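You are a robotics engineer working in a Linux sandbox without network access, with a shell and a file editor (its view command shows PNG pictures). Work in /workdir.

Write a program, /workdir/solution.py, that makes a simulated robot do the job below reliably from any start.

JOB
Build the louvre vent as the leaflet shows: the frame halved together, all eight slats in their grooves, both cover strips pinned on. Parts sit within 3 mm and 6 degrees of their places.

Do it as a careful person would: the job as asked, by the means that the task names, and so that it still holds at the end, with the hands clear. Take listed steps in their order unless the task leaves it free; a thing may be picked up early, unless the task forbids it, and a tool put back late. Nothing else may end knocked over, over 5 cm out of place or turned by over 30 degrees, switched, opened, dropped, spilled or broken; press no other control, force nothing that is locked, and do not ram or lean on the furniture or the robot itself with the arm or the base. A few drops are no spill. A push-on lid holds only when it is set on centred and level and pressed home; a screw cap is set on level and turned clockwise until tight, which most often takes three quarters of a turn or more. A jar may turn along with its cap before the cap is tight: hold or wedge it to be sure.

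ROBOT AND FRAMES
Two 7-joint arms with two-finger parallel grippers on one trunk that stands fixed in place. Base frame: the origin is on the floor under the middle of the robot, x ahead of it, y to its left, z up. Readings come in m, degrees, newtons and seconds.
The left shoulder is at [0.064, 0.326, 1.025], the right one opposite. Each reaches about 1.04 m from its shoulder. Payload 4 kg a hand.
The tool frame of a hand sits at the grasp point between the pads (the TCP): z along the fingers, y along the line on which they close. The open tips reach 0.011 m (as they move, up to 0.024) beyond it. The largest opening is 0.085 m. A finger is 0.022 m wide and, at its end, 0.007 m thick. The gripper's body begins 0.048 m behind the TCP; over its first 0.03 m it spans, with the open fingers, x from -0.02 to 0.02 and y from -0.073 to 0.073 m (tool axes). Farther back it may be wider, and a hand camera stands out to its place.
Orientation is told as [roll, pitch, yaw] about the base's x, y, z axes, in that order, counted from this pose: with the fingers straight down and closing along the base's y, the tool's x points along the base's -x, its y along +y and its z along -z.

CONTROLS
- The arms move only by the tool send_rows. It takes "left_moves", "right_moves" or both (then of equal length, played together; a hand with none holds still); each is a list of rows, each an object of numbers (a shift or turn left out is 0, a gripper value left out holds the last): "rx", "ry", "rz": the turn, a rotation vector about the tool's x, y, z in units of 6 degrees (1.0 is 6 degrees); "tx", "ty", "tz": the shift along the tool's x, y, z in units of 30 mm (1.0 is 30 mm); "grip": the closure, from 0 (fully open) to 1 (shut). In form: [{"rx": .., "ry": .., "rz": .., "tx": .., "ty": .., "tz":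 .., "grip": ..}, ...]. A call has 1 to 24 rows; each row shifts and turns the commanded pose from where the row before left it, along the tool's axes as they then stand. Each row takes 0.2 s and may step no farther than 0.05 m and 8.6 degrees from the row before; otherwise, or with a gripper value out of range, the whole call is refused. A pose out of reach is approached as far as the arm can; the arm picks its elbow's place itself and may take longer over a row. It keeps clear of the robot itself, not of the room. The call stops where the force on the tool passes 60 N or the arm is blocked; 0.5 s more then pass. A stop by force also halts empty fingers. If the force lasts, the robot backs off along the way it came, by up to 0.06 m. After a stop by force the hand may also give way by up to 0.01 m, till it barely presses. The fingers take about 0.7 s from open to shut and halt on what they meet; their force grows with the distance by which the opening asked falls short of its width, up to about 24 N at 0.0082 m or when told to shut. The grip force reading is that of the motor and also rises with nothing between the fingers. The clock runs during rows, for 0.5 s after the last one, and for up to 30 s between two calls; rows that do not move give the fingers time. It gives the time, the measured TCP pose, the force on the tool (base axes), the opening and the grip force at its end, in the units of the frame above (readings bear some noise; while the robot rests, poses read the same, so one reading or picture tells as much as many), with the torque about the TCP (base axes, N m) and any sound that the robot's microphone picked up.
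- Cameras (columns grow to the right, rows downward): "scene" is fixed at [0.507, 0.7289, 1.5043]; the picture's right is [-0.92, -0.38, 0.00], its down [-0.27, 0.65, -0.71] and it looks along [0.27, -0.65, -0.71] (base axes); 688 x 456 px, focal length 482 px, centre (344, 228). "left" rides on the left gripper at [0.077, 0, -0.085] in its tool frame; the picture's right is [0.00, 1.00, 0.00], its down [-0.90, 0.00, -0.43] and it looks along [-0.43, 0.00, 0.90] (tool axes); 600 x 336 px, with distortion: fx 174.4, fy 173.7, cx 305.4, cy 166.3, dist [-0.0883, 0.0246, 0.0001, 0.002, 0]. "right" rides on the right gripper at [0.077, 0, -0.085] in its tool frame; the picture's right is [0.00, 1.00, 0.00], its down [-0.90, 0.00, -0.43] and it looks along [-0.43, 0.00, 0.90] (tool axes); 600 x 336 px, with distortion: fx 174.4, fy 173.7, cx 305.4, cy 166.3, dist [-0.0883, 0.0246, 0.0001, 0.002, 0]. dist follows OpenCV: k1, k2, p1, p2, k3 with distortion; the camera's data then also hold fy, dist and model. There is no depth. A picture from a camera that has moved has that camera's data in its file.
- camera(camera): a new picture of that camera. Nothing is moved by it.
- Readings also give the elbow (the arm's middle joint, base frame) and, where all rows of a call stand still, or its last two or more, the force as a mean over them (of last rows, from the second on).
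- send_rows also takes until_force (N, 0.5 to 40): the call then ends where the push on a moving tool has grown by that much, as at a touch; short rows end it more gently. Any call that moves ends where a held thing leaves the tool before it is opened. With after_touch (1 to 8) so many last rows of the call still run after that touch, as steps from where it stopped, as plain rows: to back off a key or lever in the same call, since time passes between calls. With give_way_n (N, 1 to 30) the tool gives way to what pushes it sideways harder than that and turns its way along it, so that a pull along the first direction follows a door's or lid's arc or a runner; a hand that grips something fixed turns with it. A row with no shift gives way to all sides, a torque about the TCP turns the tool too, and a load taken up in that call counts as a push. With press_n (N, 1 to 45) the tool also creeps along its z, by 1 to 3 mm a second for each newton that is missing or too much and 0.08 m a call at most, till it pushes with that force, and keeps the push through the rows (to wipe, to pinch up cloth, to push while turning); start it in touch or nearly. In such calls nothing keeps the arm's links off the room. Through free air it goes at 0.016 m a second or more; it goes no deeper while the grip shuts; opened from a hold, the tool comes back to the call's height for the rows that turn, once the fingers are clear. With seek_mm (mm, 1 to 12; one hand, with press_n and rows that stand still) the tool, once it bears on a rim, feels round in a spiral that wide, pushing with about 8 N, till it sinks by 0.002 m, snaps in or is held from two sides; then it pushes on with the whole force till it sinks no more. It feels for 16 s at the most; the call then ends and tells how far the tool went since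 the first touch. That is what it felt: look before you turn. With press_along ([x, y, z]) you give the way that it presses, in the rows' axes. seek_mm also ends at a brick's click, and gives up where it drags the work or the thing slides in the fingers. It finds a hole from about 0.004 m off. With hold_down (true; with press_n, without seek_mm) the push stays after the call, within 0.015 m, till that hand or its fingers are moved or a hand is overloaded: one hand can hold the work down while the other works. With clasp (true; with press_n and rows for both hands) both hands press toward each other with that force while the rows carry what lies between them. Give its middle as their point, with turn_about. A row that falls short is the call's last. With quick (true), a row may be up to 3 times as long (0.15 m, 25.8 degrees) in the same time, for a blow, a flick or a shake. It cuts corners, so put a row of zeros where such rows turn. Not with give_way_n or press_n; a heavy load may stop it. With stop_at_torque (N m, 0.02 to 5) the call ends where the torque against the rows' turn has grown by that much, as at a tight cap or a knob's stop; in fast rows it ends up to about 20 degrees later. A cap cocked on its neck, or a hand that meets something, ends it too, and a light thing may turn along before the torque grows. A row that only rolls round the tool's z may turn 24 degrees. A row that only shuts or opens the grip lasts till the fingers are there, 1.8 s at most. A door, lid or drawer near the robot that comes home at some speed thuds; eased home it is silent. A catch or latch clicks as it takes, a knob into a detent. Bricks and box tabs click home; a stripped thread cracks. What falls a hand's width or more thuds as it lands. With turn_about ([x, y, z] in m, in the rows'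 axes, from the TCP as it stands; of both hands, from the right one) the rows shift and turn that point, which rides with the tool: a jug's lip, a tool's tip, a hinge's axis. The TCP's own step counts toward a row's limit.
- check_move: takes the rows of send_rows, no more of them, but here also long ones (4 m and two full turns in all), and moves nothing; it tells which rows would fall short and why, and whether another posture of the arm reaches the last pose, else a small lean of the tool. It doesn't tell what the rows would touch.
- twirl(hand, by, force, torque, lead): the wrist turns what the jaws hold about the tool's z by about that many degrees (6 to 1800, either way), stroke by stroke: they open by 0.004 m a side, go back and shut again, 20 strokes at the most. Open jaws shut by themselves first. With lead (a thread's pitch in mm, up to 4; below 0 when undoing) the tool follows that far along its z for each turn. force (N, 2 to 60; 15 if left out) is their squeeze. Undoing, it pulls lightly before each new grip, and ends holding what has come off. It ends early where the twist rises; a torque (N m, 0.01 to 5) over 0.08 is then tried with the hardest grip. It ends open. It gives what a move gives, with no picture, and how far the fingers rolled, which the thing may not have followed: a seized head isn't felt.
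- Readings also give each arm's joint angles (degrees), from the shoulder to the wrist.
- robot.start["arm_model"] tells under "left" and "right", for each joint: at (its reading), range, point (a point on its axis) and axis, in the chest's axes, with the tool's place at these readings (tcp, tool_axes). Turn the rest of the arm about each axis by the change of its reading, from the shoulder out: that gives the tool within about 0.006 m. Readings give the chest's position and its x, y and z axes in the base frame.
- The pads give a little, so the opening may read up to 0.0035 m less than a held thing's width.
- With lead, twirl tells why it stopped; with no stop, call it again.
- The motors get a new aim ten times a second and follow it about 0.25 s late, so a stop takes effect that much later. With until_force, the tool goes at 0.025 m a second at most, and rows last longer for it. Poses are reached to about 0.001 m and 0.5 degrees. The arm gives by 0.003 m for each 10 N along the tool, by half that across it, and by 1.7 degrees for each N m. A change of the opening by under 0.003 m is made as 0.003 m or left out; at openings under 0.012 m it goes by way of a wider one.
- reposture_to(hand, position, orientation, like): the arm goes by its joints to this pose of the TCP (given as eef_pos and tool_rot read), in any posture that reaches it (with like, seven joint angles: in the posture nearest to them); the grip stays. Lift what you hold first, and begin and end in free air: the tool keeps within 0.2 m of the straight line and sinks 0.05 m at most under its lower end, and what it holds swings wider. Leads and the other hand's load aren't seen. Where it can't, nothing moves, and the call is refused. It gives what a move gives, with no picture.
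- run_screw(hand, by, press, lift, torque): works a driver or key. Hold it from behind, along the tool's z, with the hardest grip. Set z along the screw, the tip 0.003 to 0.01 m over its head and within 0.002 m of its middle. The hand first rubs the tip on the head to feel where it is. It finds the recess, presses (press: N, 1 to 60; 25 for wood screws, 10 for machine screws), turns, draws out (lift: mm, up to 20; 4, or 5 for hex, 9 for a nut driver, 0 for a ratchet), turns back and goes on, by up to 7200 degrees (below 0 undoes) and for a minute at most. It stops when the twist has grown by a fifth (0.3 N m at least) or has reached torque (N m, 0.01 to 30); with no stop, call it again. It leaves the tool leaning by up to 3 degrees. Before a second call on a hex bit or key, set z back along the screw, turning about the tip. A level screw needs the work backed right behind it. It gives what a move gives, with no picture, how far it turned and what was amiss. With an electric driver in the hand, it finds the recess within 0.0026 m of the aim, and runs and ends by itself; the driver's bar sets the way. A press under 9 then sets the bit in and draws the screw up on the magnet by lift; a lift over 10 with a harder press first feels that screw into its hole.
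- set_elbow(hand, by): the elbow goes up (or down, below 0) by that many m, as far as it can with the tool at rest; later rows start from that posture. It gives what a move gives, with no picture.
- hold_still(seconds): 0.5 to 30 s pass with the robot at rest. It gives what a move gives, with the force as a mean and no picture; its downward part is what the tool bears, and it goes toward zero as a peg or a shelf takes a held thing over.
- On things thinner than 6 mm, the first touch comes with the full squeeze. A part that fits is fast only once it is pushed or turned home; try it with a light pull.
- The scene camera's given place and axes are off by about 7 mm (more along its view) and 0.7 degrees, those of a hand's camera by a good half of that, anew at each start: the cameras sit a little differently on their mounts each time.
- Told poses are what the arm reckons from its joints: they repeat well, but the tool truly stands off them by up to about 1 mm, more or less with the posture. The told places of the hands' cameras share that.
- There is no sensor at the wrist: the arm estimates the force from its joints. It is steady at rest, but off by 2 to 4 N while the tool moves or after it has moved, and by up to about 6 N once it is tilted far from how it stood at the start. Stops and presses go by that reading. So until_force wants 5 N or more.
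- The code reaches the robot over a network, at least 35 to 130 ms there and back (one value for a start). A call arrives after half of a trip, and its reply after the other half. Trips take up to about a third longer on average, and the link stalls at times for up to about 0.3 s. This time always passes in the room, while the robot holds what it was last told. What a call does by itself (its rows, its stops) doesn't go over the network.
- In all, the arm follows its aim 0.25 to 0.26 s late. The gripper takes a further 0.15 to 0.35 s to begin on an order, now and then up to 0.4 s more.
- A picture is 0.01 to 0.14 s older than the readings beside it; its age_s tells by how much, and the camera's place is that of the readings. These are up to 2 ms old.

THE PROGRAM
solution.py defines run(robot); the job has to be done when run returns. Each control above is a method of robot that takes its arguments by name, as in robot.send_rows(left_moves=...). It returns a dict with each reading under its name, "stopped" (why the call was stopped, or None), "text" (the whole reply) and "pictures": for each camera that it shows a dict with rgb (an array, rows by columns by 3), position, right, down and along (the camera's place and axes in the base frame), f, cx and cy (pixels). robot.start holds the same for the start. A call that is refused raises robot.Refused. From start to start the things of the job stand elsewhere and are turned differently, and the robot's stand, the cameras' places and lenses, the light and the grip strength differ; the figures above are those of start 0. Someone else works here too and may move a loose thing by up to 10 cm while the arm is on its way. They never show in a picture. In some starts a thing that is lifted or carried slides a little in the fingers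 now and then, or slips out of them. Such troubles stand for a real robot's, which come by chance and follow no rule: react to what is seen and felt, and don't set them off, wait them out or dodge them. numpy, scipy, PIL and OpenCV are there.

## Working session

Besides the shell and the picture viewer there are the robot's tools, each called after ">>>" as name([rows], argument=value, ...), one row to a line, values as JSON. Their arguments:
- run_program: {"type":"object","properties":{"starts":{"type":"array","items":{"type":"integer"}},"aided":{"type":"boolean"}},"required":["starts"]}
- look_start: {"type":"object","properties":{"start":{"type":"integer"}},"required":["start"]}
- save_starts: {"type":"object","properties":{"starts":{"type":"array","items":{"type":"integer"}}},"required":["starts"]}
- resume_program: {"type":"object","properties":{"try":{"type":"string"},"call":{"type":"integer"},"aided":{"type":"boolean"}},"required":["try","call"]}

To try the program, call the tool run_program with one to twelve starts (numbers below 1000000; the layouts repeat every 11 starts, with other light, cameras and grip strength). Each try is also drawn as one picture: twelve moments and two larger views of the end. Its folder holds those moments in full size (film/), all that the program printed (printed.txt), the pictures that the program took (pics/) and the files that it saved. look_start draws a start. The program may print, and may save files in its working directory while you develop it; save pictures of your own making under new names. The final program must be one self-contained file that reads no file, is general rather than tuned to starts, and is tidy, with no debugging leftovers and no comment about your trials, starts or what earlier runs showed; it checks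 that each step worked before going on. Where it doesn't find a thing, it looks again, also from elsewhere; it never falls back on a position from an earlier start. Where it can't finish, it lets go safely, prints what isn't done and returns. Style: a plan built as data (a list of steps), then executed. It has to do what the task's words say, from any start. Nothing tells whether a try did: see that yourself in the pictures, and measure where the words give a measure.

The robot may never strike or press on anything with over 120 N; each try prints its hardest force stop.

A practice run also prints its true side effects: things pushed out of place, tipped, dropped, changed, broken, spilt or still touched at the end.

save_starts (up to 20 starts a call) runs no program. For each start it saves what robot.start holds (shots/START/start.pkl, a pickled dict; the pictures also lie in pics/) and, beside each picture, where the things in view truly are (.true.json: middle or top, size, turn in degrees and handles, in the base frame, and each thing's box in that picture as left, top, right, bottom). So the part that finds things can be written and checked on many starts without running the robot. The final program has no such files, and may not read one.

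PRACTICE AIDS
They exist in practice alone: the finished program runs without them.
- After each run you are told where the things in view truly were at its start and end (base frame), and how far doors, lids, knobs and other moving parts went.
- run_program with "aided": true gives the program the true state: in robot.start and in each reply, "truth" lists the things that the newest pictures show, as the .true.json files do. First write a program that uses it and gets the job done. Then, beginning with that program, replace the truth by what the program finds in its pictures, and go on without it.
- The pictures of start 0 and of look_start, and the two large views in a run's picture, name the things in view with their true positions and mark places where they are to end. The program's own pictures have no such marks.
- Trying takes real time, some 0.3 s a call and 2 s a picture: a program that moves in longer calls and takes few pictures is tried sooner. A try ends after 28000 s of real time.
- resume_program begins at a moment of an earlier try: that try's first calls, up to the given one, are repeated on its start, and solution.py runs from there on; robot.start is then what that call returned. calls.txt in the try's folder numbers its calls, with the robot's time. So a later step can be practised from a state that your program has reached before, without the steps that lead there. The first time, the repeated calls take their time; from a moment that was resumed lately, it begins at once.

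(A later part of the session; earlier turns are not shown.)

View /workdir/v/a.png

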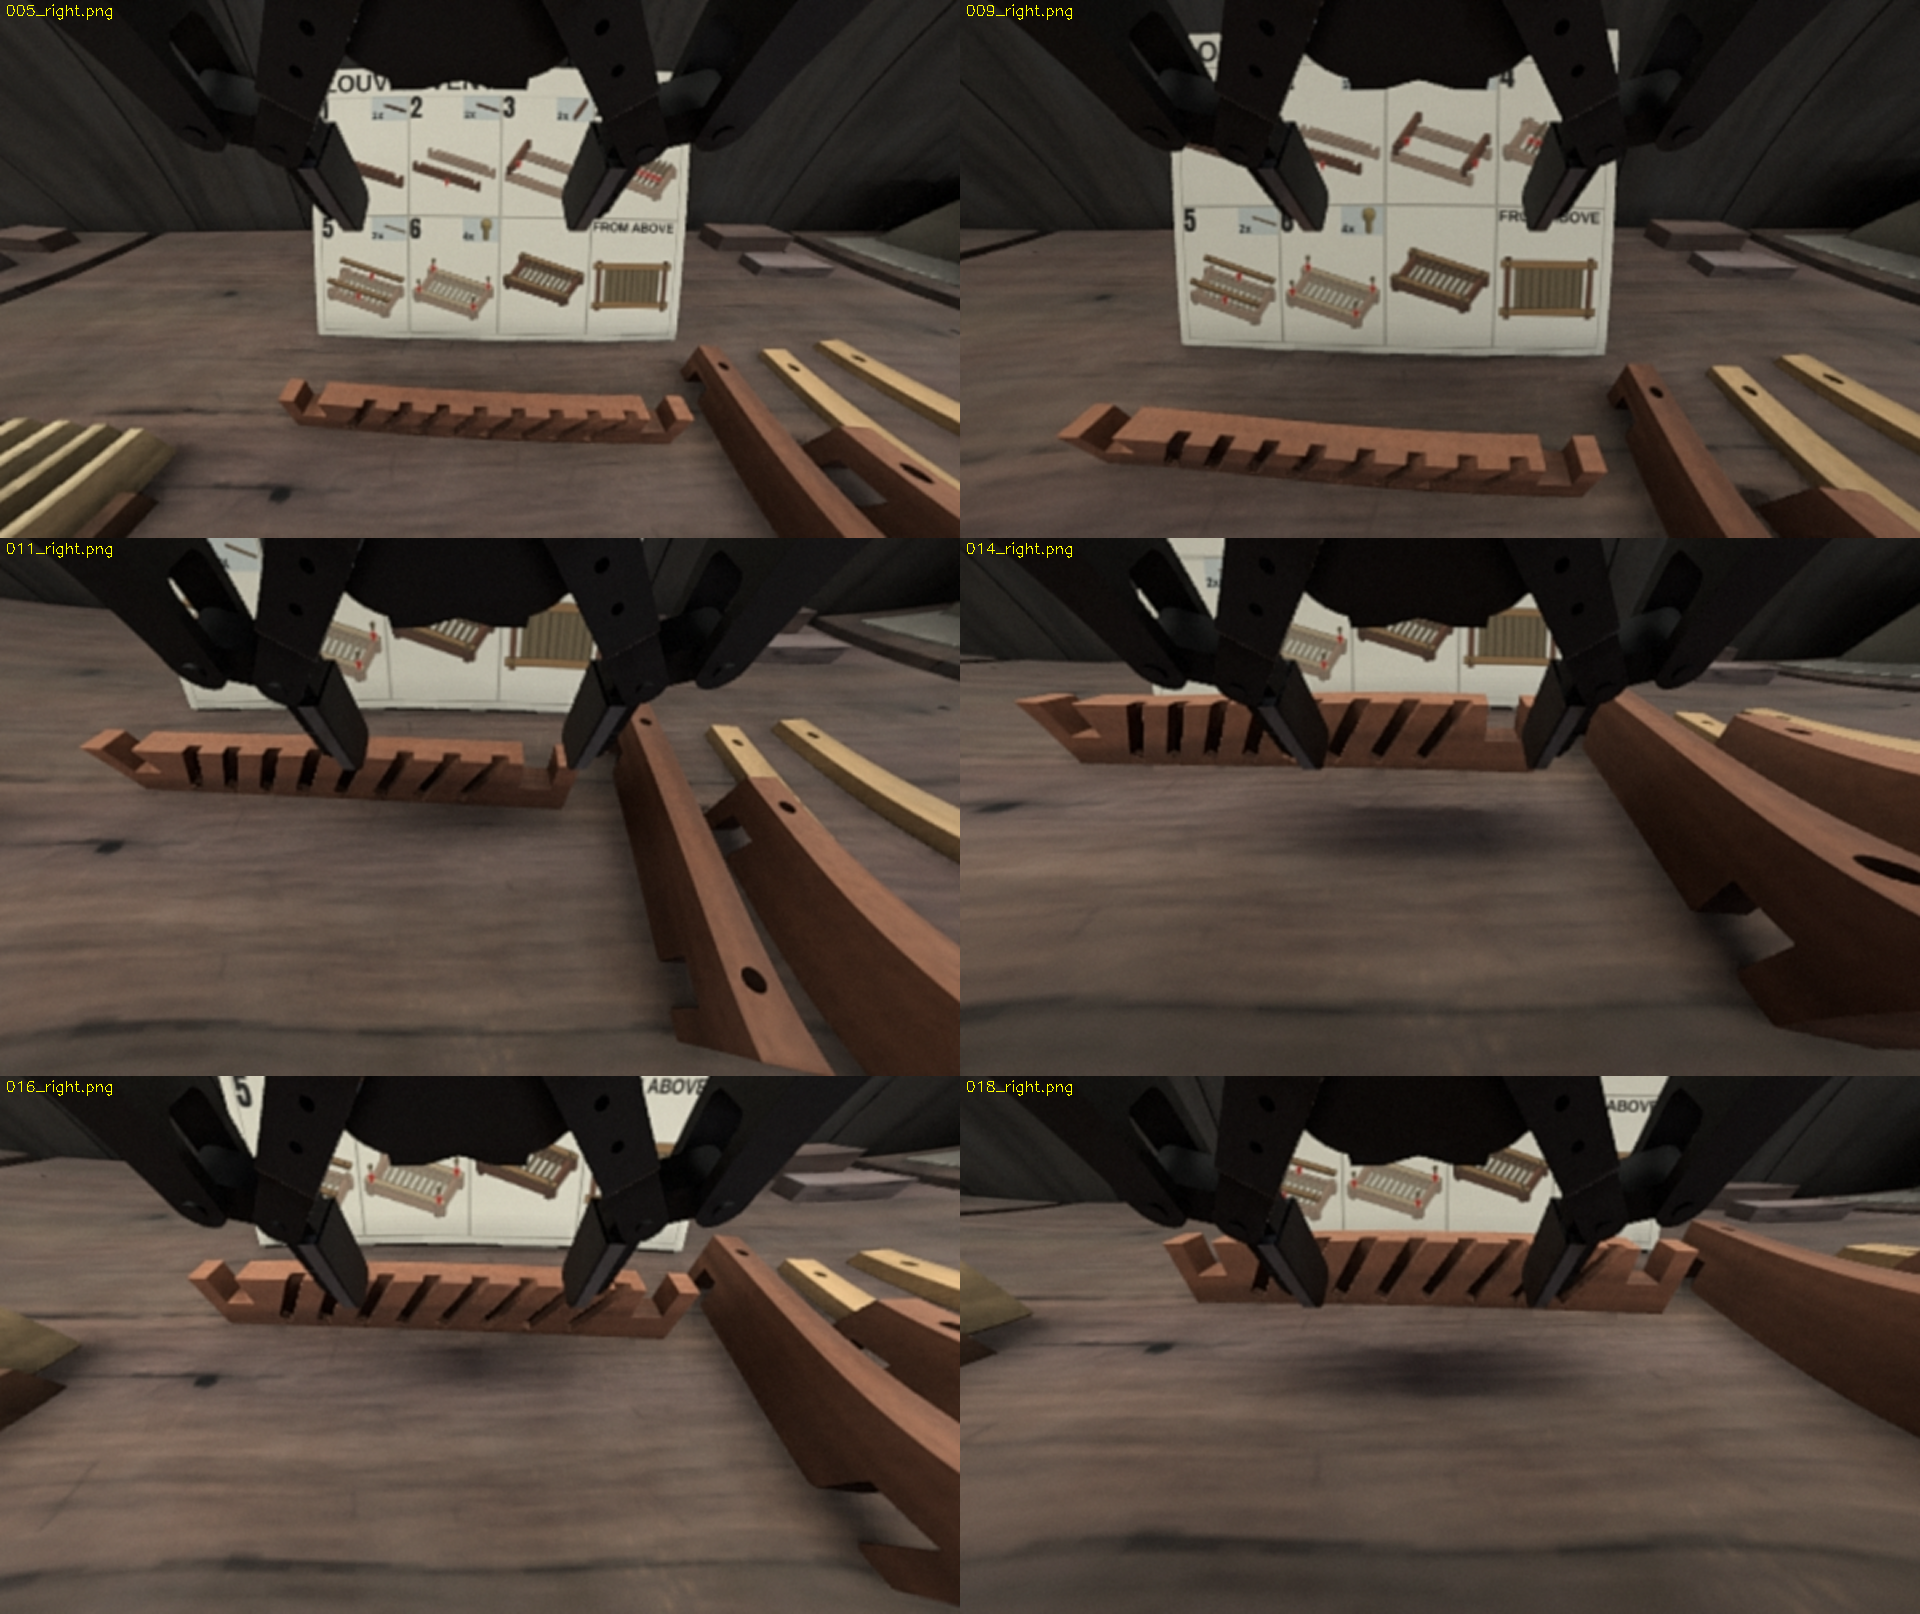

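View /workdir/v/b.png

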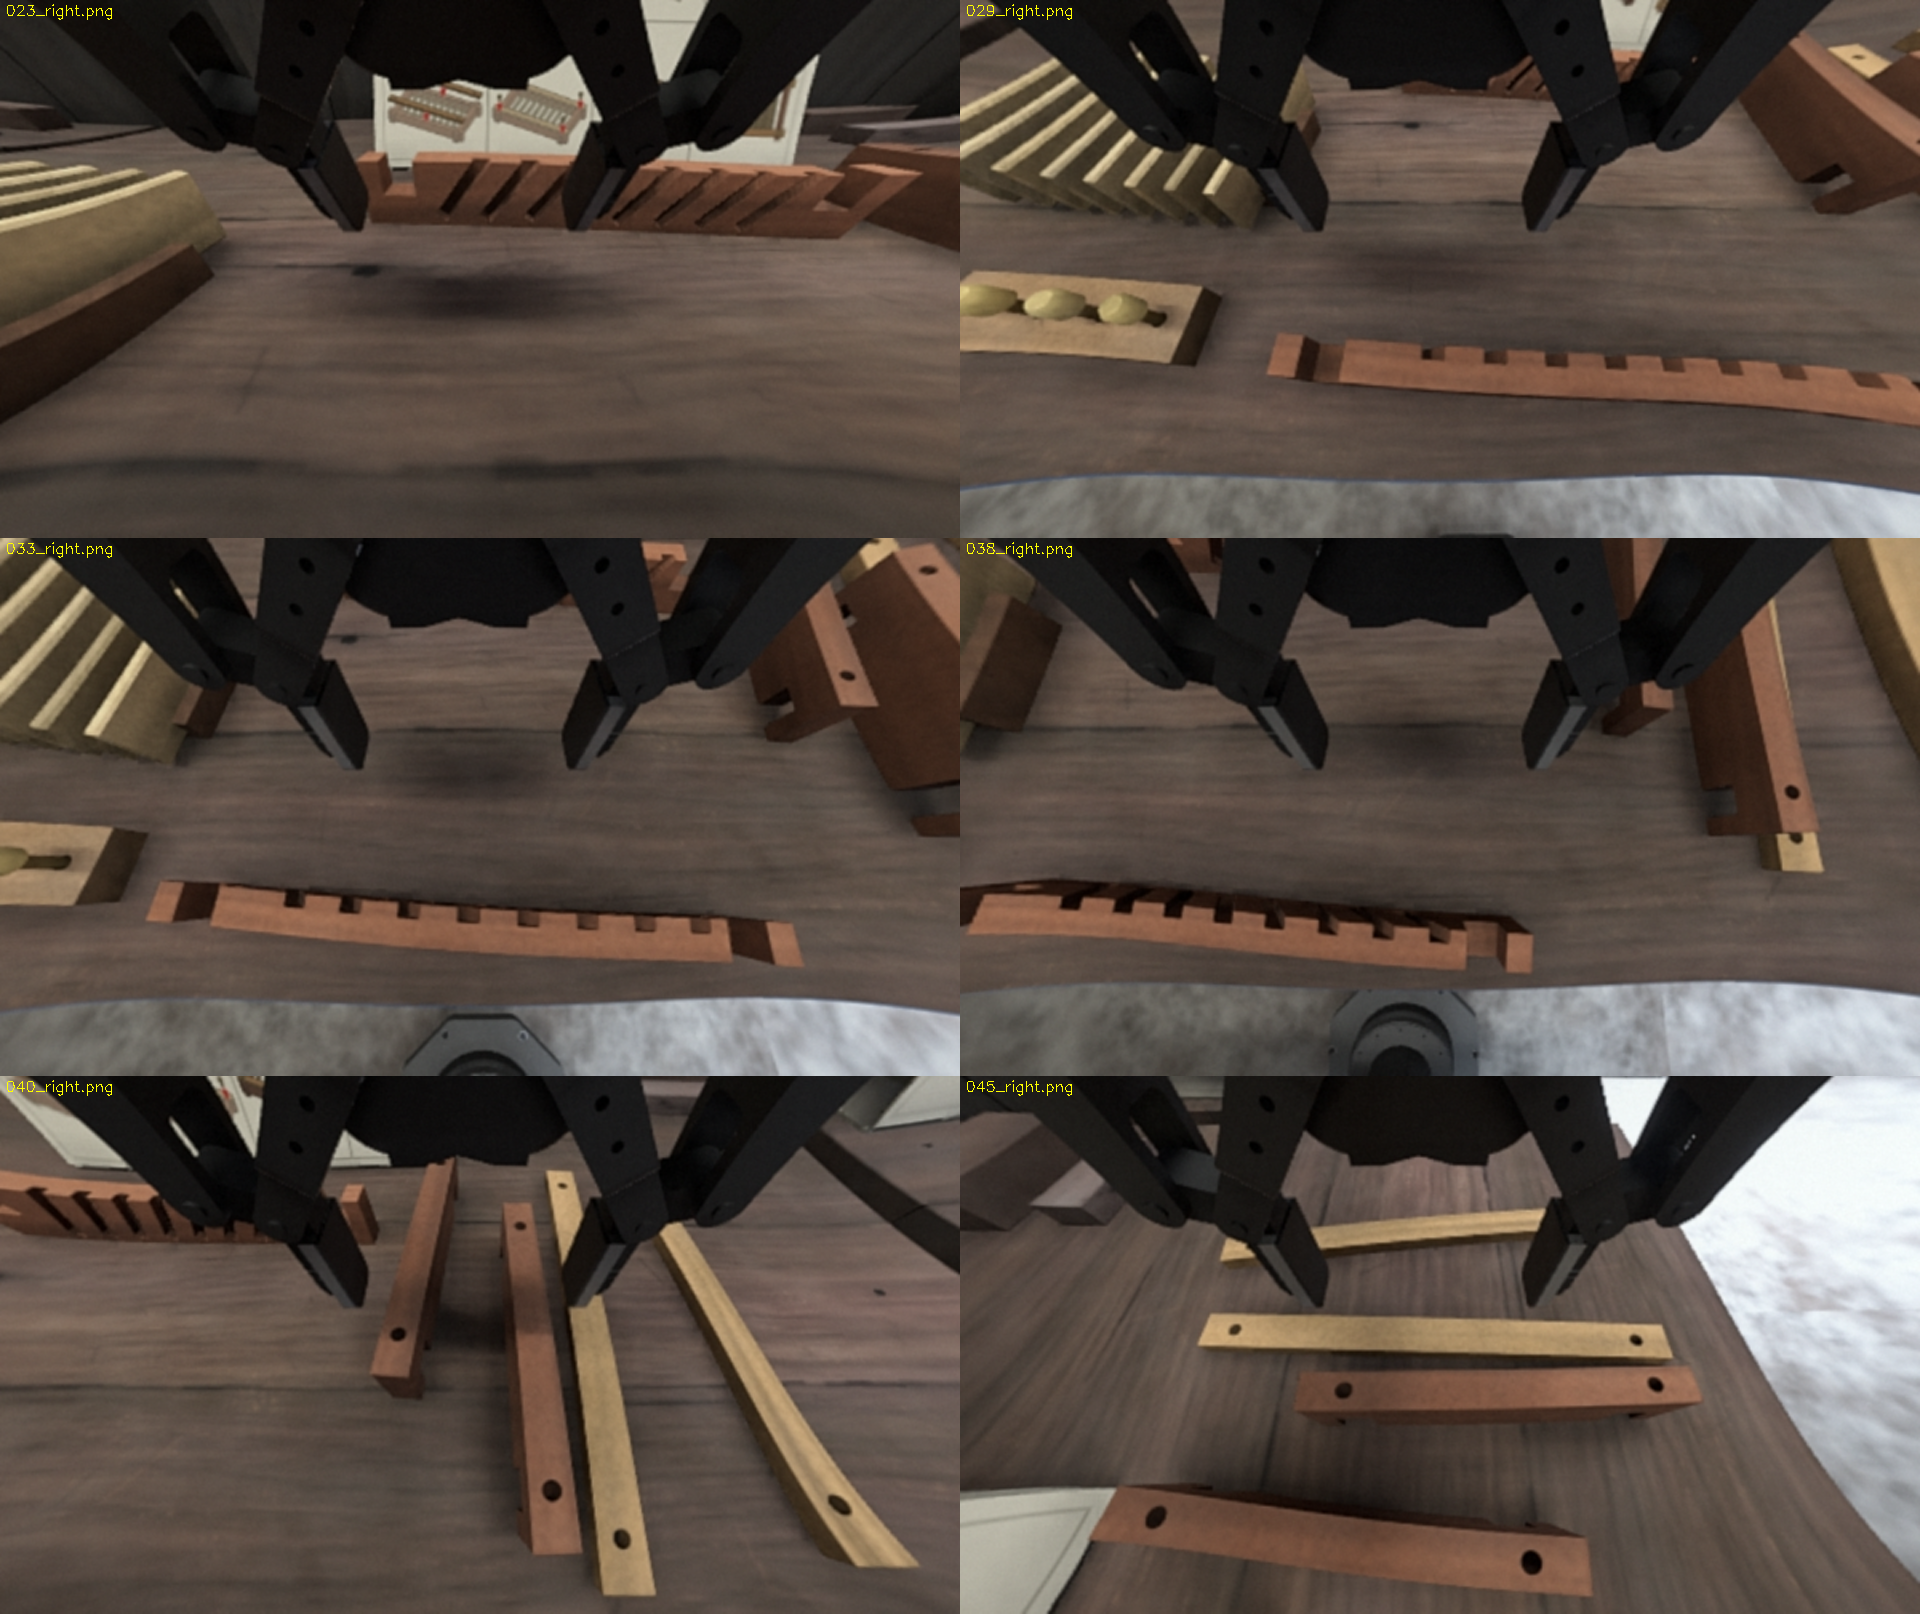

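View /workdir/v/c.png

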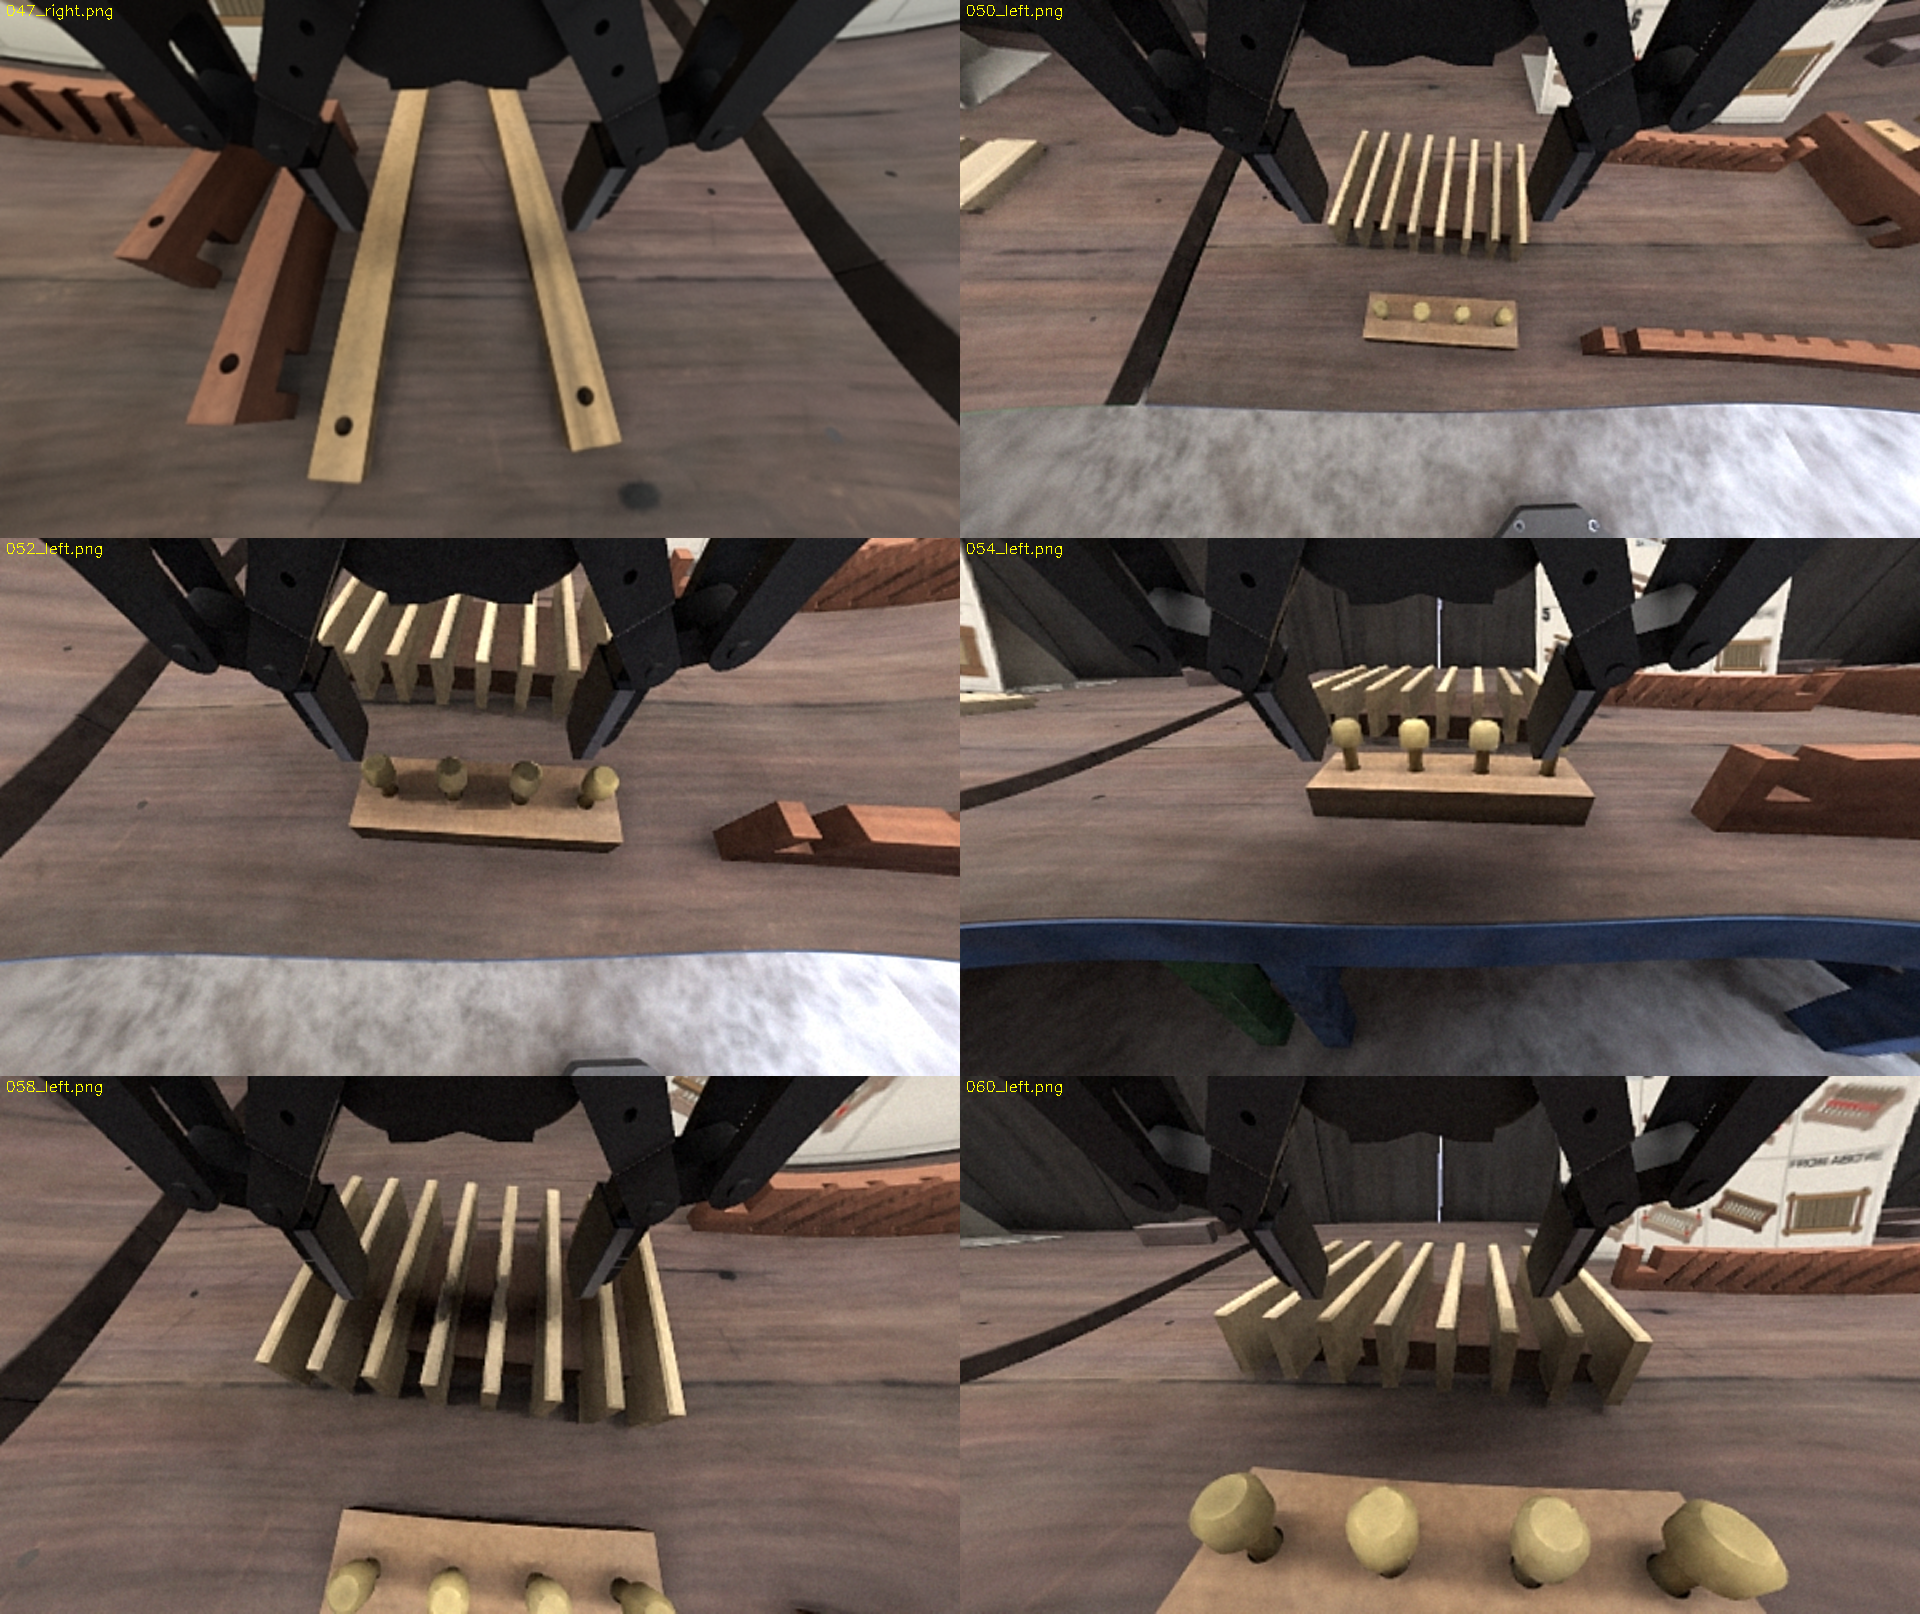

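```bash
cd /workdir; python3 -c "
import pickle,numpy as np
from scipy.spatial.transform import Rotation as Rot
np.set_printoptions(precision=4,suppress=True,linewidth=200)
R0=np.diag([-1.,1,-1])
S=pickle.load(open('runs/002_start0/survey.pkl','rb'))
print(S[0][1].keys())
for n,r in S:
    h=list(r['pictures'])[0]; p=r['pictures'][h]
    if h+'_eef_pos' not in r: print(n,p['position'],p['along']); continue
"
python3 -c "
import pickle,numpy as np
from scipy.spatial.transform import Rotation as Rot
np.set_printoptions(precision=4,suppress=True,linewidth=200)
R0=np.diag([-1.,1,-1])
for i in range(20):
    r=pickle.load(open(f'shots/{i}/start.pkl','rb'))
    for h in ['left','right']:
        p=r['pictures'][h]
        R=Rot.from_euler('xyz',r[h+'_tool_rot'],degrees=True).as_matrix()@R0
        print(i,h,r[h+'_tool_rot'],R.T@(p['position']-r[h+'_eef_pos']),R.T@p['right'],R.T@p['along'],p['f'],p['fy'],p['cx'],p['cy'],p['dist'],p['model'],p['rgb'].shape)
"
```

```text
dict_keys(['stopped', 'text', 'taken', 'truth', 'pictures'])
a [ 0.6157 -0.1027  1.0993] [ 0.4313 -0.0019 -0.9022]
leaflet [ 0.7318 -0.0052  0.989 ] [ 0.814  -0.0009 -0.5808]
leaflet2 [ 0.7324 -0.0023  0.9876] [ 0.8173  0.001  -0.5762]
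leaflet3 [ 0.7717 -0.0789  0.9539] [ 0.8248  0.0002 -0.5655]
far [ 0.7103 -0.11    0.8999] [ 0.5806 -0.0055 -0.8142]
far [ 0.6749 -0.11    0.8331] [ 0.769   0.0003 -0.6392]
far [ 0.7019 -0.0347  0.887 ] [ 0.6206 -0.006  -0.7842]
far [ 0.6752 -0.0201  0.834 ] [ 0.7707  0.0018 -0.6373]
far [0.6909 0.0306 0.8667] [ 0.6804  0.0039 -0.7328]
far [0.6748 0.0812 0.8341] [ 0.7716 -0.0019 -0.6361]
near [0.5535 0.1208 0.9144] [ 0.4329  0.0009 -0.9015]
near [0.5529 0.1198 0.9149] [ 0.4282 -0.001  -0.9037]
near [0.5534 0.0302 0.9135] [ 0.4305  0.0002 -0.9026]
near [0.5804 0.0305 0.9243] [ 0.2792  0.0013 -0.9603]
near [ 0.5534 -0.0802  0.9142] [ 0.4298 -0.0008 -0.903 ]
near [ 0.6046 -0.079   0.9323] [ 0.1476 -0.0023 -0.9891]
ends [ 0.643  -0.2607  0.9137] [ 0.4328  0.0017 -0.9015]
ends [ 0.76   -0.1816  0.9141] [-0.0007 -0.4396 -0.8982]
ends [ 0.76   -0.2527  0.915 ] [ 0.0004 -0.4303 -0.9027]
strips [ 0.6244 -0.3997  0.9034] [ 0.431  -0.0023 -0.9023]
pins [0.5233 0.3501 1.0351] [ 0.4285 -0.0029 -0.9035]
pins [0.5235 0.3498 0.9054] [ 0.4292 -0.0028 -0.9032]
pins [0.4518 0.3509 0.8345] [ 0.8257 -0.0016 -0.5642]
slats [0.6444 0.3508 0.9164] [ 0.4309  0.0045 -0.9024]
slats [0.5715 0.3491 0.8536] [ 0.8248 -0.0026 -0.5655]
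0 left [0.0, 0.0, 0.0] [ 0.0764  0.0001 -0.0851] [-0.001   1.      0.0022] [-0.43   -0.0024  0.9028] 174.4 173.7 305.4 166.3 [-0.0883  0.0246  0.0001  0.002   0.    ] radial (336, 600, 3)
0 right [0.0, 0.0, 0.0] [ 0.0763  0.0008 -0.0841] [-0.0015  1.      0.0017] [-0.4301 -0.0021  0.9028] 174.4 173.7 305.4 166.3 [-0.0883  0.0246  0.0001  0.002   0.    ] radial (336, 600, 3)
1 left [0.0, 0.0, 0.0] [ 0.0767  0.0005 -0.0851] [-0.0005  1.      0.0005] [-0.4298 -0.0006  0.9029] 174.4 173.7 305.4 166.3 [-0.0883  0.0246  0.0001  0.002   0.    ] radial (336, 600, 3)
1 right [0.0, -0.1, -0.1] [ 0.0771  0.0005 -0.0841] [ 0.0001  1.     -0.0003] [-0.4296  0.0004  0.9031] 174.4 173.7 305.4 166.3 [-0.0883  0.0246  0.0001  0.002   0.    ] radial (336, 600, 3)
2 left [0.0, 0.0, 0.0] [ 0.0763  0.0001 -0.0847] [-0.0009  1.      0.0013] [-0.4307 -0.0015  0.9025] 174.4 173.7 305.4 166.3 [-0.0883  0.0246  0.0001  0.002   0.    ] radial (336, 600, 3)
2 right [0.0, 0.0, -0.1] [ 0.0763  0.0005 -0.0841] [0.0003 1.     0.0013] [-0.4308 -0.001   0.9024] 174.4 173.7 305.4 166.3 [-0.0883  0.0246  0.0001  0.002   0.    ] radial (336, 600, 3)
3 left [0.0, 0.0, 0.0] [ 0.0769 -0.0005 -0.085 ] [ 0.0014  1.     -0.0002] [-0.4304  0.0008  0.9026] 174.4 173.7 305.4 166.3 [-0.0883  0.0246  0.0001  0.002   0.    ] radial (336, 600, 3)
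3 right [0.0, 0.0, 0.0] [ 0.0764 -0.0008 -0.0841] [ 0.0018  1.     -0.0002] [-0.4306  0.0009  0.9025] 174.4 173.7 305.4 166.3 [-0.0883  0.0246  0.0001  0.002   0.    ] radial (336, 600, 3)
4 left [-0.1, 0.0, 0.0] [ 0.0776 -0.0002 -0.0851] [0.0001 1.     0.0006] [-0.4301 -0.0004  0.9028] 174.4 173.7 305.4 166.3 [-0.0883  0.0246  0.0001  0.002   0.    ] radial (336, 600, 3)
4 right [0.0, 0.0, 0.0] [ 0.0774 -0.0007 -0.0839] [0.0001 1.     0.0008] [-0.4306 -0.0006  0.9026] 174.4 173.7 305.4 166.3 [-0.0883  0.0246  0.0001  0.002   0.    ] radial (336, 600, 3)
5 left [0.0, 0.0, 0.0] [ 0.077   0.0007 -0.0852] [0.001  1.     0.0003] [-0.4305  0.0002  0.9026] 174.4 173.7 305.4 166.3 [-0.0883  0.0246  0.0001  0.002   0.    ] radial (336, 600, 3)
5 right [0.0, 0.0, 0.0] [ 0.0778  0.0003 -0.0841] [ 0.001   1.     -0.0005] [-0.4307  0.0009  0.9024] 174.4 173.7 305.4 166.3 [-0.0883  0.0246  0.0001  0.002   0.    ] radial (336, 600, 3)
6 left [0.1, 0.0, 0.0] [ 0.0772 -0.0002 -0.0849] [-0.0005  1.      0.0002] [-0.4317 -0.0005  0.902 ] 174.4 173.7 305.4 166.3 [-0.0883  0.0246  0.0001  0.002   0.    ] radial (336, 600, 3)
6 right [0.1, 0.0, 0.0] [ 0.077  -0.0006 -0.0844] [0.0002 1.     0.0008] [-0.4318 -0.0007  0.9019] 174.4 173.7 305.4 166.3 [-0.0883  0.0246  0.0001  0.002   0.    ] radial (336, 600, 3)
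7 left [0.0, 0.0, 0.0] [ 0.0766  0.0002 -0.0849] [ 0.0001  1.     -0.0013] [-0.4294  0.0012  0.9031] 174.4 173.7 305.4 166.3 [-0.0883  0.0246  0.0001  0.002   0.    ] radial (336, 600, 3)
7 right [0.0, 0.0, 0.1] [ 0.077   0.0005 -0.0839] [-0.0004  1.     -0.0002] [-0.4289 -0.      0.9034] 174.4 173.7 305.4 166.3 [-0.0883  0.0246  0.0001  0.002   0.    ] radial (336, 600, 3)
8 left [0.0, 0.0, -0.1] [ 0.0768 -0.0005 -0.0852] [-0.0002  1.      0.0007] [-0.4307 -0.0006  0.9025] 174.4 173.7 305.4 166.3 [-0.0883  0.0246  0.0001  0.002   0.    ] radial (336, 600, 3)
8 right [0.0, 0.0, 0.0] [ 0.0767 -0.0007 -0.0841] [0.     1.     0.0017] [-0.4301 -0.0016  0.9028] 174.4 173.7 305.4 166.3 [-0.0883  0.0246  0.0001  0.002   0.    ] radial (336, 600, 3)
9 left [0.0, 0.0, 0.1] [ 0.0764  0.0005 -0.0853] [0.0001 1.     0.0011] [-0.4302 -0.001   0.9028] 174.4 173.7 305.4 166.3 [-0.0883  0.0246  0.0001  0.002   0.    ] radial (336, 600, 3)
9 right [0.1, 0.0, -0.2] [ 0.077   0.0012 -0.084 ] [0.0005 1.     0.0011] [-0.4312 -0.0009  0.9022] 174.4 173.7 305.4 166.3 [-0.0883  0.0246  0.0001  0.002   0.    ] radial (336, 600, 3)
10 left [0.0, 0.0, -0.1] [ 0.0765  0.0003 -0.085 ] [0.0002 1.     0.0001] [-0.431   0.0001  0.9023] 174.4 173.7 305.4 166.3 [-0.0883  0.0246  0.0001  0.002   0.    ] radial (336, 600, 3)
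10 right [0.0, 0.0, -0.1] [ 0.0766  0.0006 -0.084 ] [0.0002 1.     0.0002] [-0.4309 -0.0001  0.9024] 174.4 173.7 305.4 166.3 [-0.0883  0.0246  0.0001  0.002   0.    ] radial (336, 600, 3)
11 left [0.1, 0.1, 0.0] [ 0.077   0.0005 -0.0851] [0.0003 1.     0.0011] [-0.4314 -0.0009  0.9021] 174.4 173.7 305.4 166.3 [-0.0883  0.0246  0.0001  0.002   0.    ] radial (336, 600, 3)
11 right [0.0, 0.0, 0.0] [ 0.0777  0.0005 -0.0841] [0.0001 1.     0.0001] [-0.4313  0.      0.9022] 174.4 173.7 305.4 166.3 [-0.0883  0.0246  0.0001  0.002   0.    ] radial (336, 600, 3)
12 left [0.0, -0.1, 0.1] [ 0.0764  0.0001 -0.0852] [0.0012 1.     0.0007] [-0.4294 -0.0002  0.9032] 174.4 173.7 305.4 166.3 [-0.0883  0.0246  0.0001  0.002   0.    ] radial (336, 600, 3)
12 right [0.0, 0.0, 0.0] [ 0.0774  0.0007 -0.0837] [0.0009 1.     0.0007] [-0.4302 -0.0002  0.9028] 174.4 173.7 305.4 166.3 [-0.0883  0.0246  0.0001  0.002   0.    ] radial (336, 600, 3)
13 left [0.1, -0.1, -0.1] [ 0.0765  0.0001 -0.0849] [-0.0004  1.      0.0015] [-0.4307 -0.0015  0.9025] 174.4 173.7 305.4 166.3 [-0.0883  0.0246  0.0001  0.002   0.    ] radial (336, 600, 3)
13 right [-0.1, -0.1, 0.0] [ 0.0766  0.0004 -0.0841] [-0.0011  1.      0.0005] [-0.432  -0.0009  0.9019] 174.4 173.7 305.4 166.3 [-0.0883  0.0246  0.0001  0.002   0.    ] radial (336, 600, 3)
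14 left [0.0, 0.0, -0.1] [ 0.0762  0.0002 -0.0849] [0.0002 1.     0.0005] [-0.4297 -0.0004  0.903 ] 174.4 173.7 305.4 166.3 [-0.0883  0.0246  0.0001  0.002   0.    ] radial (336, 600, 3)
14 right [0.2, 0.0, 0.0] [ 0.0767  0.0009 -0.0841] [0.     1.     0.0009] [-0.4295 -0.0008  0.9031] 174.4 173.7 305.4 166.3 [-0.0883  0.0246  0.0001  0.002   0.    ] radial (336, 600, 3)
15 left [-0.2, -0.1, 0.0] [ 0.0748  0.0006 -0.0818] [0.0003 1.     0.0021] [-0.4309 -0.0017  0.9025] 174.4 173.7 305.4 166.3 [-0.0883  0.0246  0.0001  0.002   0.    ] radial (336, 600, 3)
15 right [-0.1, 0.0, 0.0] [ 0.0766  0.001  -0.0841] [0.0008 1.     0.0026] [-0.4309 -0.0018  0.9024] 174.4 173.7 305.4 166.3 [-0.0883  0.0246  0.0001  0.002   0.    ] radial (336, 600, 3)
16 left [-0.1, 0.0, 0.0] [ 0.0775  0.0002 -0.085 ] [-0.0006  1.      0.0014] [-0.4294 -0.0014  0.9031] 174.4 173.7 305.4 166.3 [-0.0883  0.0246  0.0001  0.002   0.    ] radial (336, 600, 3)
16 right [-0.1, 0.0, 0.1] [ 0.0772 -0.0006 -0.084 ] [-0.0003  1.      0.0012] [-0.4297 -0.0012  0.903 ] 174.4 173.7 305.4 166.3 [-0.0883  0.0246  0.0001  0.002   0.    ] radial (336, 600, 3)
17 left [0.0, 0.0, -0.1] [ 0.0769 -0.0002 -0.085 ] [-0.0005  1.     -0.0017] [-0.4293  0.0012  0.9032] 174.4 173.7 305.4 166.3 [-0.0883  0.0246  0.0001  0.002   0.    ] radial (336, 600, 3)
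17 right [0.1, 0.0, 0.0] [ 0.0761 -0.0008 -0.0841] [ 0.0006  1.     -0.0024] [-0.43    0.0023  0.9028] 174.4 173.7 305.4 166.3 [-0.0883  0.0246  0.0001  0.002   0.    ] radial (336, 600, 3)
18 left [0.0, 0.0, 0.1] [ 0.0774 -0.0002 -0.0849] [-0.001   1.      0.0006] [-0.4315 -0.0011  0.9022] 174.4 173.7 305.4 166.3 [-0.0883  0.0246  0.0001  0.002   0.    ] radial (336, 600, 3)
18 right [0.0, 0.1, 0.0] [ 0.0771 -0.0007 -0.084 ] [-0.0013  1.      0.0016] [-0.4321 -0.0019  0.9018] 174.4 173.7 305.4 166.3 [-0.0883  0.0246  0.0001  0.002   0.    ] radial (336, 600, 3)
19 left [-0.2, -0.1, 0.0] [ 0.0769  0.0006 -0.085 ] [0.0006 1.     0.0004] [-0.4289 -0.      0.9034] 174.4 173.7 305.4 166.3 [-0.0883  0.0246  0.0001  0.002   0.    ] radial (336, 600, 3)
19 right [0.1, -0.1, 0.1] [ 0.0775  0.0008 -0.0839] [-0.0006  1.      0.0012] [-0.4286 -0.0014  0.9034] 174.4 173.7 305.4 166.3 [-0.0883  0.0246  0.0001  0.002   0.    ] radial (336, 600, 3)
```

```bash
cd /workdir; mkdir -p dev; cat > dev/logbot.py <<'EOF'
"""Development wrapper: records every call and reply."""
import pickle, time
class LogBot:
    def __init__(self, robot):
        self._r = robot; self.start = robot.start; self.Refused = robot.Refused
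        self.f = open('log.pkl', 'wb'); pickle.dump(('start', {}, dict(robot.start)), self.f); self.n = 0
    def note(self, tag, data):
        pickle.dump(('note', tag, data), self.f); self.f.flush()
    def __getattr__(self, name):
        fn = getattr(self._r, name)
        def call(**kw):
            r = fn(**kw); self.n += 1
            pickle.dump((name, kw, dict(r)), self.f); self.f.flush()
            return r
        return call
def load(path):
    out = []
    with open(path, 'rb') as f:
        while True:
            try: out.append(pickle.load(f))
            except EOFError: return out
EOF
cat > solution.py <<'EOF'
import numpy as np, pickle, os, sys, time
sys.path.insert(0,'/workdir/dev')
from logbot import LogBot
from scipy.spatial.transform import Rotation as Rot
np.set_printoptions(precision=4,suppress=True,linewidth=200)
R0 = np.diag([-1.0, 1.0, -1.0])
def rot(rpy): return Rot.from_euler('xyz', rpy, degrees=True).as_matrix() @ R0
def run(robot):
    robot=LogBot(robot)
    last = [robot.start]
    def pose(h):
        r = last[0]
        return np.array(r[h+'_eef_pos']), rot(r[h+'_tool_rot'])
    def show(h,tag):
        r=last[0]
        print(tag, r[h+'_eef_pos'], r[h+'_tool_rot'], r[h+'_contact_force'], r[h+'_width'], r[h+'_finger_force'], r[h+'_joint angles'],r['stopped'], r['time_s'], [l for l in r['text'].split('\n') if 'reach' in l])
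    def go(h, p, rpy, grip=None):
        p0, Ra = pose(h); Rb = rot(rpy); p = np.array(p)
        rv = Rot.from_matrix(Ra.T @ Rb).as_rotvec()
        n = int(max(np.linalg.norm(p-p0)/0.04, np.degrees(np.linalg.norm(rv))/8))+1
        rows = []
        for i in range(n):
            R = Ra @ Rot.from_rotvec(rv*i/n).as_matrix()
            t = R.T @ (p-p0)/n/0.03; w = np.degrees(rv)/n/6
            row = dict(tx=t[0], ty=t[1], tz=t[2], rx=w[0], ry=w[1], rz=w[2])
            if grip is not None: row['grip'] = grip
            rows.append({k: float(v) for k, v in row.items()})
        for i in range(0, n, 24):
            last[0] = robot.send_rows(**{h+'_moves': rows[i:i+24]})
        show(h,f'go {p} {rpy}')
    def rows(h,rs,**kw):
        last[0]=robot.send_rows(**{h+'_moves':rs},**kw); show(h,str(rs[0]))
    def shot(h):
        last[0]=robot.hold_still(seconds=0.5); show(h,'   still')
        r = robot.camera(camera=h); p=r['pictures'][h]
        t,R=pose(h)
        print('      cam',R.T@(p['position']-t),R.T@p['right'],R.T@p['along'])
    h='right'
    go(h,[0.62,-0.1,0.87],[0,0,0]); shot(h)
    for i in range(3): rows(h,[{'tx':0.0}])
    for i in range(3): go(h,[0.62,-0.1,0.87],[0,0,0])
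    for i in range(8): rows(h,[{'ty':0.2/30}])
    for i in range(8): rows(h,[{'ty':-0.2/30}])
    for i in range(5): rows(h,[{'tx':0.5/30}])
    for i in range(5): rows(h,[{'tx':-0.5/30}])
    for i in range(5): rows(h,[{'rz':0.1/6}])
    for i in range(5): rows(h,[{'rz':-0.1/6}])
    for g in (0.25,0.5,0.6,0.7,0.8,0.85,0.9,1.0,0.8,0.0): rows(h,[{'grip':g}])
    for p,r in [([0.62,-0.1,0.84],[0,0,45]),([0.62,-0.1,0.84],[0,0,90]),([0.62,-0.1,0.84],[0,0,-45]),([0.62,-0.1,0.84],[0,0,-90]),([0.66,-0.03,0.84],[0,0,-90]),([0.62,0.05,0.84],[0,0,-90]),([0.62,0.05,0.84],[25,0,-90]),([0.62,-0.25,0.84],[0,0,0]),([0.58,-0.25,0.82],[0,-30,0]),([0.7,-0.05,0.80],[0,-35,0]),([0.7,-0.2,0.85],[0,0,0])]:
        go(h,p,r); shot(h)
    rows(h,[{'grip':1.0}]); shot(h)
    go(h,[0.5,-0.3,1.0],[0,0,0])
    h='left'
    for p,r in [([0.62,0.1,0.84],[0,0,0]),([0.62,0.1,0.84],[0,0,45]),([0.62,0.1,0.84],[0,0,90]),([0.62,0.1,0.84],[0,0,-45]),([0.62,0.1,0.84],[0,0,-90]),([0.62,0.3,0.84],[0,0,-90]),([0.70,0.2,0.80],[0,-30,-90]),([0.70,0.25,0.84],[0,0,-90]),([0.6,0.3,0.84],[0,0,0]),([0.66,0.35,0.82],[0,-40,0]),([0.66,0.26,0.82],[0,-40,0]),([0.7,0.05,0.80],[0,-35,0])]:
        go(h,p,r); shot(h)
EOF
```

```text
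(no output)
```

>>> run_program(starts=[0], aided=true)

```text
start 0: the program ran to its end; ended at 119 s after 128 calls; force stops 0; side effects: none; picture: runs/003_start0/film.png
truly, at the start (base frame, m): far vent side middle [0.849, -0.017, 0.762], turned -93.0 degrees; near vent side middle [0.565, 0.029, 0.762], turned -94.0 degrees; vent end middle [0.797, -0.232, 0.762], turned -95.0 degrees; cover strip middle [0.755, -0.345, 0.746], turned -2.0 degrees; vent end middle [0.721, -0.297, 0.762], turned -90.0 degrees; cover strip middle [0.768, -0.446, 0.746], turned 6.0 degrees; louvre slat middle [0.773, 0.446, 0.769], turned -98.0 degrees; louvre slat middle [0.769, 0.418, 0.769], turned -98.0 degrees; louvre slat middle [0.766, 0.389, 0.769], turned -98.0 degrees; louvre slat middle [0.762, 0.36, 0.769], turned -98.0 degrees; louvre slat middle [0.758, 0.331, 0.769], turned -98.0 degrees; louvre slat middle [0.754, 0.303, 0.769], turned -98.0 degrees; louvre slat middle [0.75, 0.274, 0.769], turned -98.0 degrees; louvre slat middle [0.746, 0.245, 0.769], turned -98.0 degrees; headed pin middle [0.606, 0.396, 0.769], turned -94.0 degrees; headed pin middle [0.603, 0.358, 0.769], turned -94.0 degrees
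truly, at the end (base frame, m): far vent side middle [0.849, -0.017, 0.762], turned -93.0 degrees; near vent side middle [0.565, 0.029, 0.762], turned -94.0 degrees; vent end middle [0.797, -0.232, 0.762], turned -95.0 degrees; cover strip middle [0.755, -0.345, 0.746], turned -2.0 degrees; vent end middle [0.721, -0.297, 0.762], turned -90.0 degrees; cover strip middle [0.768, -0.446, 0.746], turned 6.0 degrees; louvre slat middle [0.773, 0.446, 0.769], turned -98.0 degrees; louvre slat middle [0.769, 0.418, 0.769], turned -98.0 degrees; louvre slat middle [0.766, 0.389, 0.769], turned -98.0 degrees; louvre slat middle [0.762, 0.36, 0.769], turned -98.0 degrees; louvre slat middle [0.758, 0.331, 0.769], turned -98.0 degrees; louvre slat middle [0.754, 0.303, 0.769], turned -98.0 degrees; louvre slat middle [0.75, 0.274, 0.769], turned -98.0 degrees; louvre slat middle [0.746, 0.245, 0.769], turned -98.0 degrees; headed pin middle [0.606, 0.396, 0.769], turned -94.0 degrees; headed pin middle [0.603, 0.358, 0.769], turned -94.0 degrees
04.5 ['left hand out of reach, approached as far as the arm can: row 1 (row 1: joint 1, 7 at its end (1 is at the shoulder); short by 0.022 m and 7.0 degrees)']
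   still [0.6204, 0.1021, 0.841] [-0.1, 0.0, -56.9] [1.1, -0.6, -0.7] 0.0852 0.1 [173.2, -85.0, 76.8, 67.9, 90.1, 104.0, 175.3] None 105.6 []
      cam [ 0.0766  0.0006 -0.0846] [-0.0019  1.      0.0016] [-0.4321 -0.0022  0.9018]
go [0.7  0.25 0.84] [0, 0, -90] [0.6204, 0.1021, 0.841] [-0.1, 0.0, -56.9] [1.0, -0.4, -0.7] 0.0852 0.0 [173.2, -85.0, 76.8, 67.9, 90.1, 104.0, 175.3] None 106.4 ['left hand out of reach, approached as far as the arm can: row 1 (row 1: joint 1, 7 at its end (1 is at the shoulder); short by 0.034 m and 7.0 degrees)']
   still [0.6204, 0.1021, 0.841] [-0.1, 0.0, -56.9] [1.0, -0.4, -0.8] 0.0852 0.0 [173.2, -85.0, 76.8, 67.9, 90.1, 104.0, 175.3] None 107.5 []
      cam [ 0.0766  0.0006 -0.0846] [-0.0019  1.      0.0016] [-0.4322 -0.0022  0.9018]
go [0.6  0.3  0.84] [0, 0, 0] [0.5997, 0.3008, 0.8394] [-0.4, 0.2, 0.0] [1.2, -0.8, -1.0] 0.0852 0.1 [146.6, -80.8, 82.7, 84.5, 81.0, 97.9, 127.7] None 109.7 []
   still [0.5999, 0.3003, 0.8392] [-0.3, 0.3, -0.2] [1.0, -1.3, -1.0] 0.0852 0.0 [146.7, -80.8, 82.7, 84.4, 81.0, 97.9, 127.8] None 110.7 []
      cam [ 0.0766 -0.     -0.085 ] [-0.0002  1.      0.0024] [-0.4308 -0.0023  0.9024]
go [0.66 0.35 0.82] [0, -40, 0] [0.66, 0.3503, 0.8202] [0.2, -40.0, 0.0] [0.3, 0.3, 0.2] 0.0852 0.0 [130.8, -88.1, 87.9, 117.1, 125.1, 77.0, 107.9] None 112.5 []
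   still [0.66, 0.3496, 0.8201] [0.3, -40.0, 0.0] [0.6, 0.4, 0.2] 0.0852 0.0 [131.0, -88.1, 87.9, 117.0, 125.1, 77.2, 107.8] None 113.6 []
      cam [ 0.0763  0.0002 -0.0846] [-0.0002  1.      0.0022] [-0.4298 -0.002   0.9029]
go [0.66 0.26 0.82] [0, -40, 0] [0.6601, 0.2602, 0.8203] [0.1, -40.0, 0.0] [1.2, 1.0, -0.1] 0.0852 0.0 [143.8, -87.9, 88.0, 115.9, 126.7, 84.2, 98.5] None 114.8 []
   still [0.6597, 0.2605, 0.8202] [-0.1, -40.0, -0.1] [1.1, 1.2, 0.1] 0.0852 0.1 [143.6, -88.0, 87.9, 116.0, 126.7, 84.1, 98.6] None 115.8 []
      cam [ 0.076  -0.     -0.0847] [0.0009 1.     0.0008] [-0.4298 -0.0003  0.9029]
go [0.7  0.05 0.8 ] [0, -35, 0] [0.7008, 0.0498, 0.7996] [0.0, -35.4, 0.1] [-0.4, 0.7, 0.3] 0.0852 0.1 [174.2, -88.5, 89.5, 88.1, 123.6, 86.1, 96.6] None 118.4 []
   still [0.7008, 0.0498, 0.7997] [0.0, -35.4, 0.1] [-0.4, 0.6, 0.4] 0.0852 0.0 [174.2, -88.4, 89.5, 88.1, 123.6, 86.1, 96.6] None 119.4 []
      cam [ 0.0764  0.0002 -0.0846] [-0.0001  1.      0.0019] [-0.4306 -0.0018  0.9026]
```

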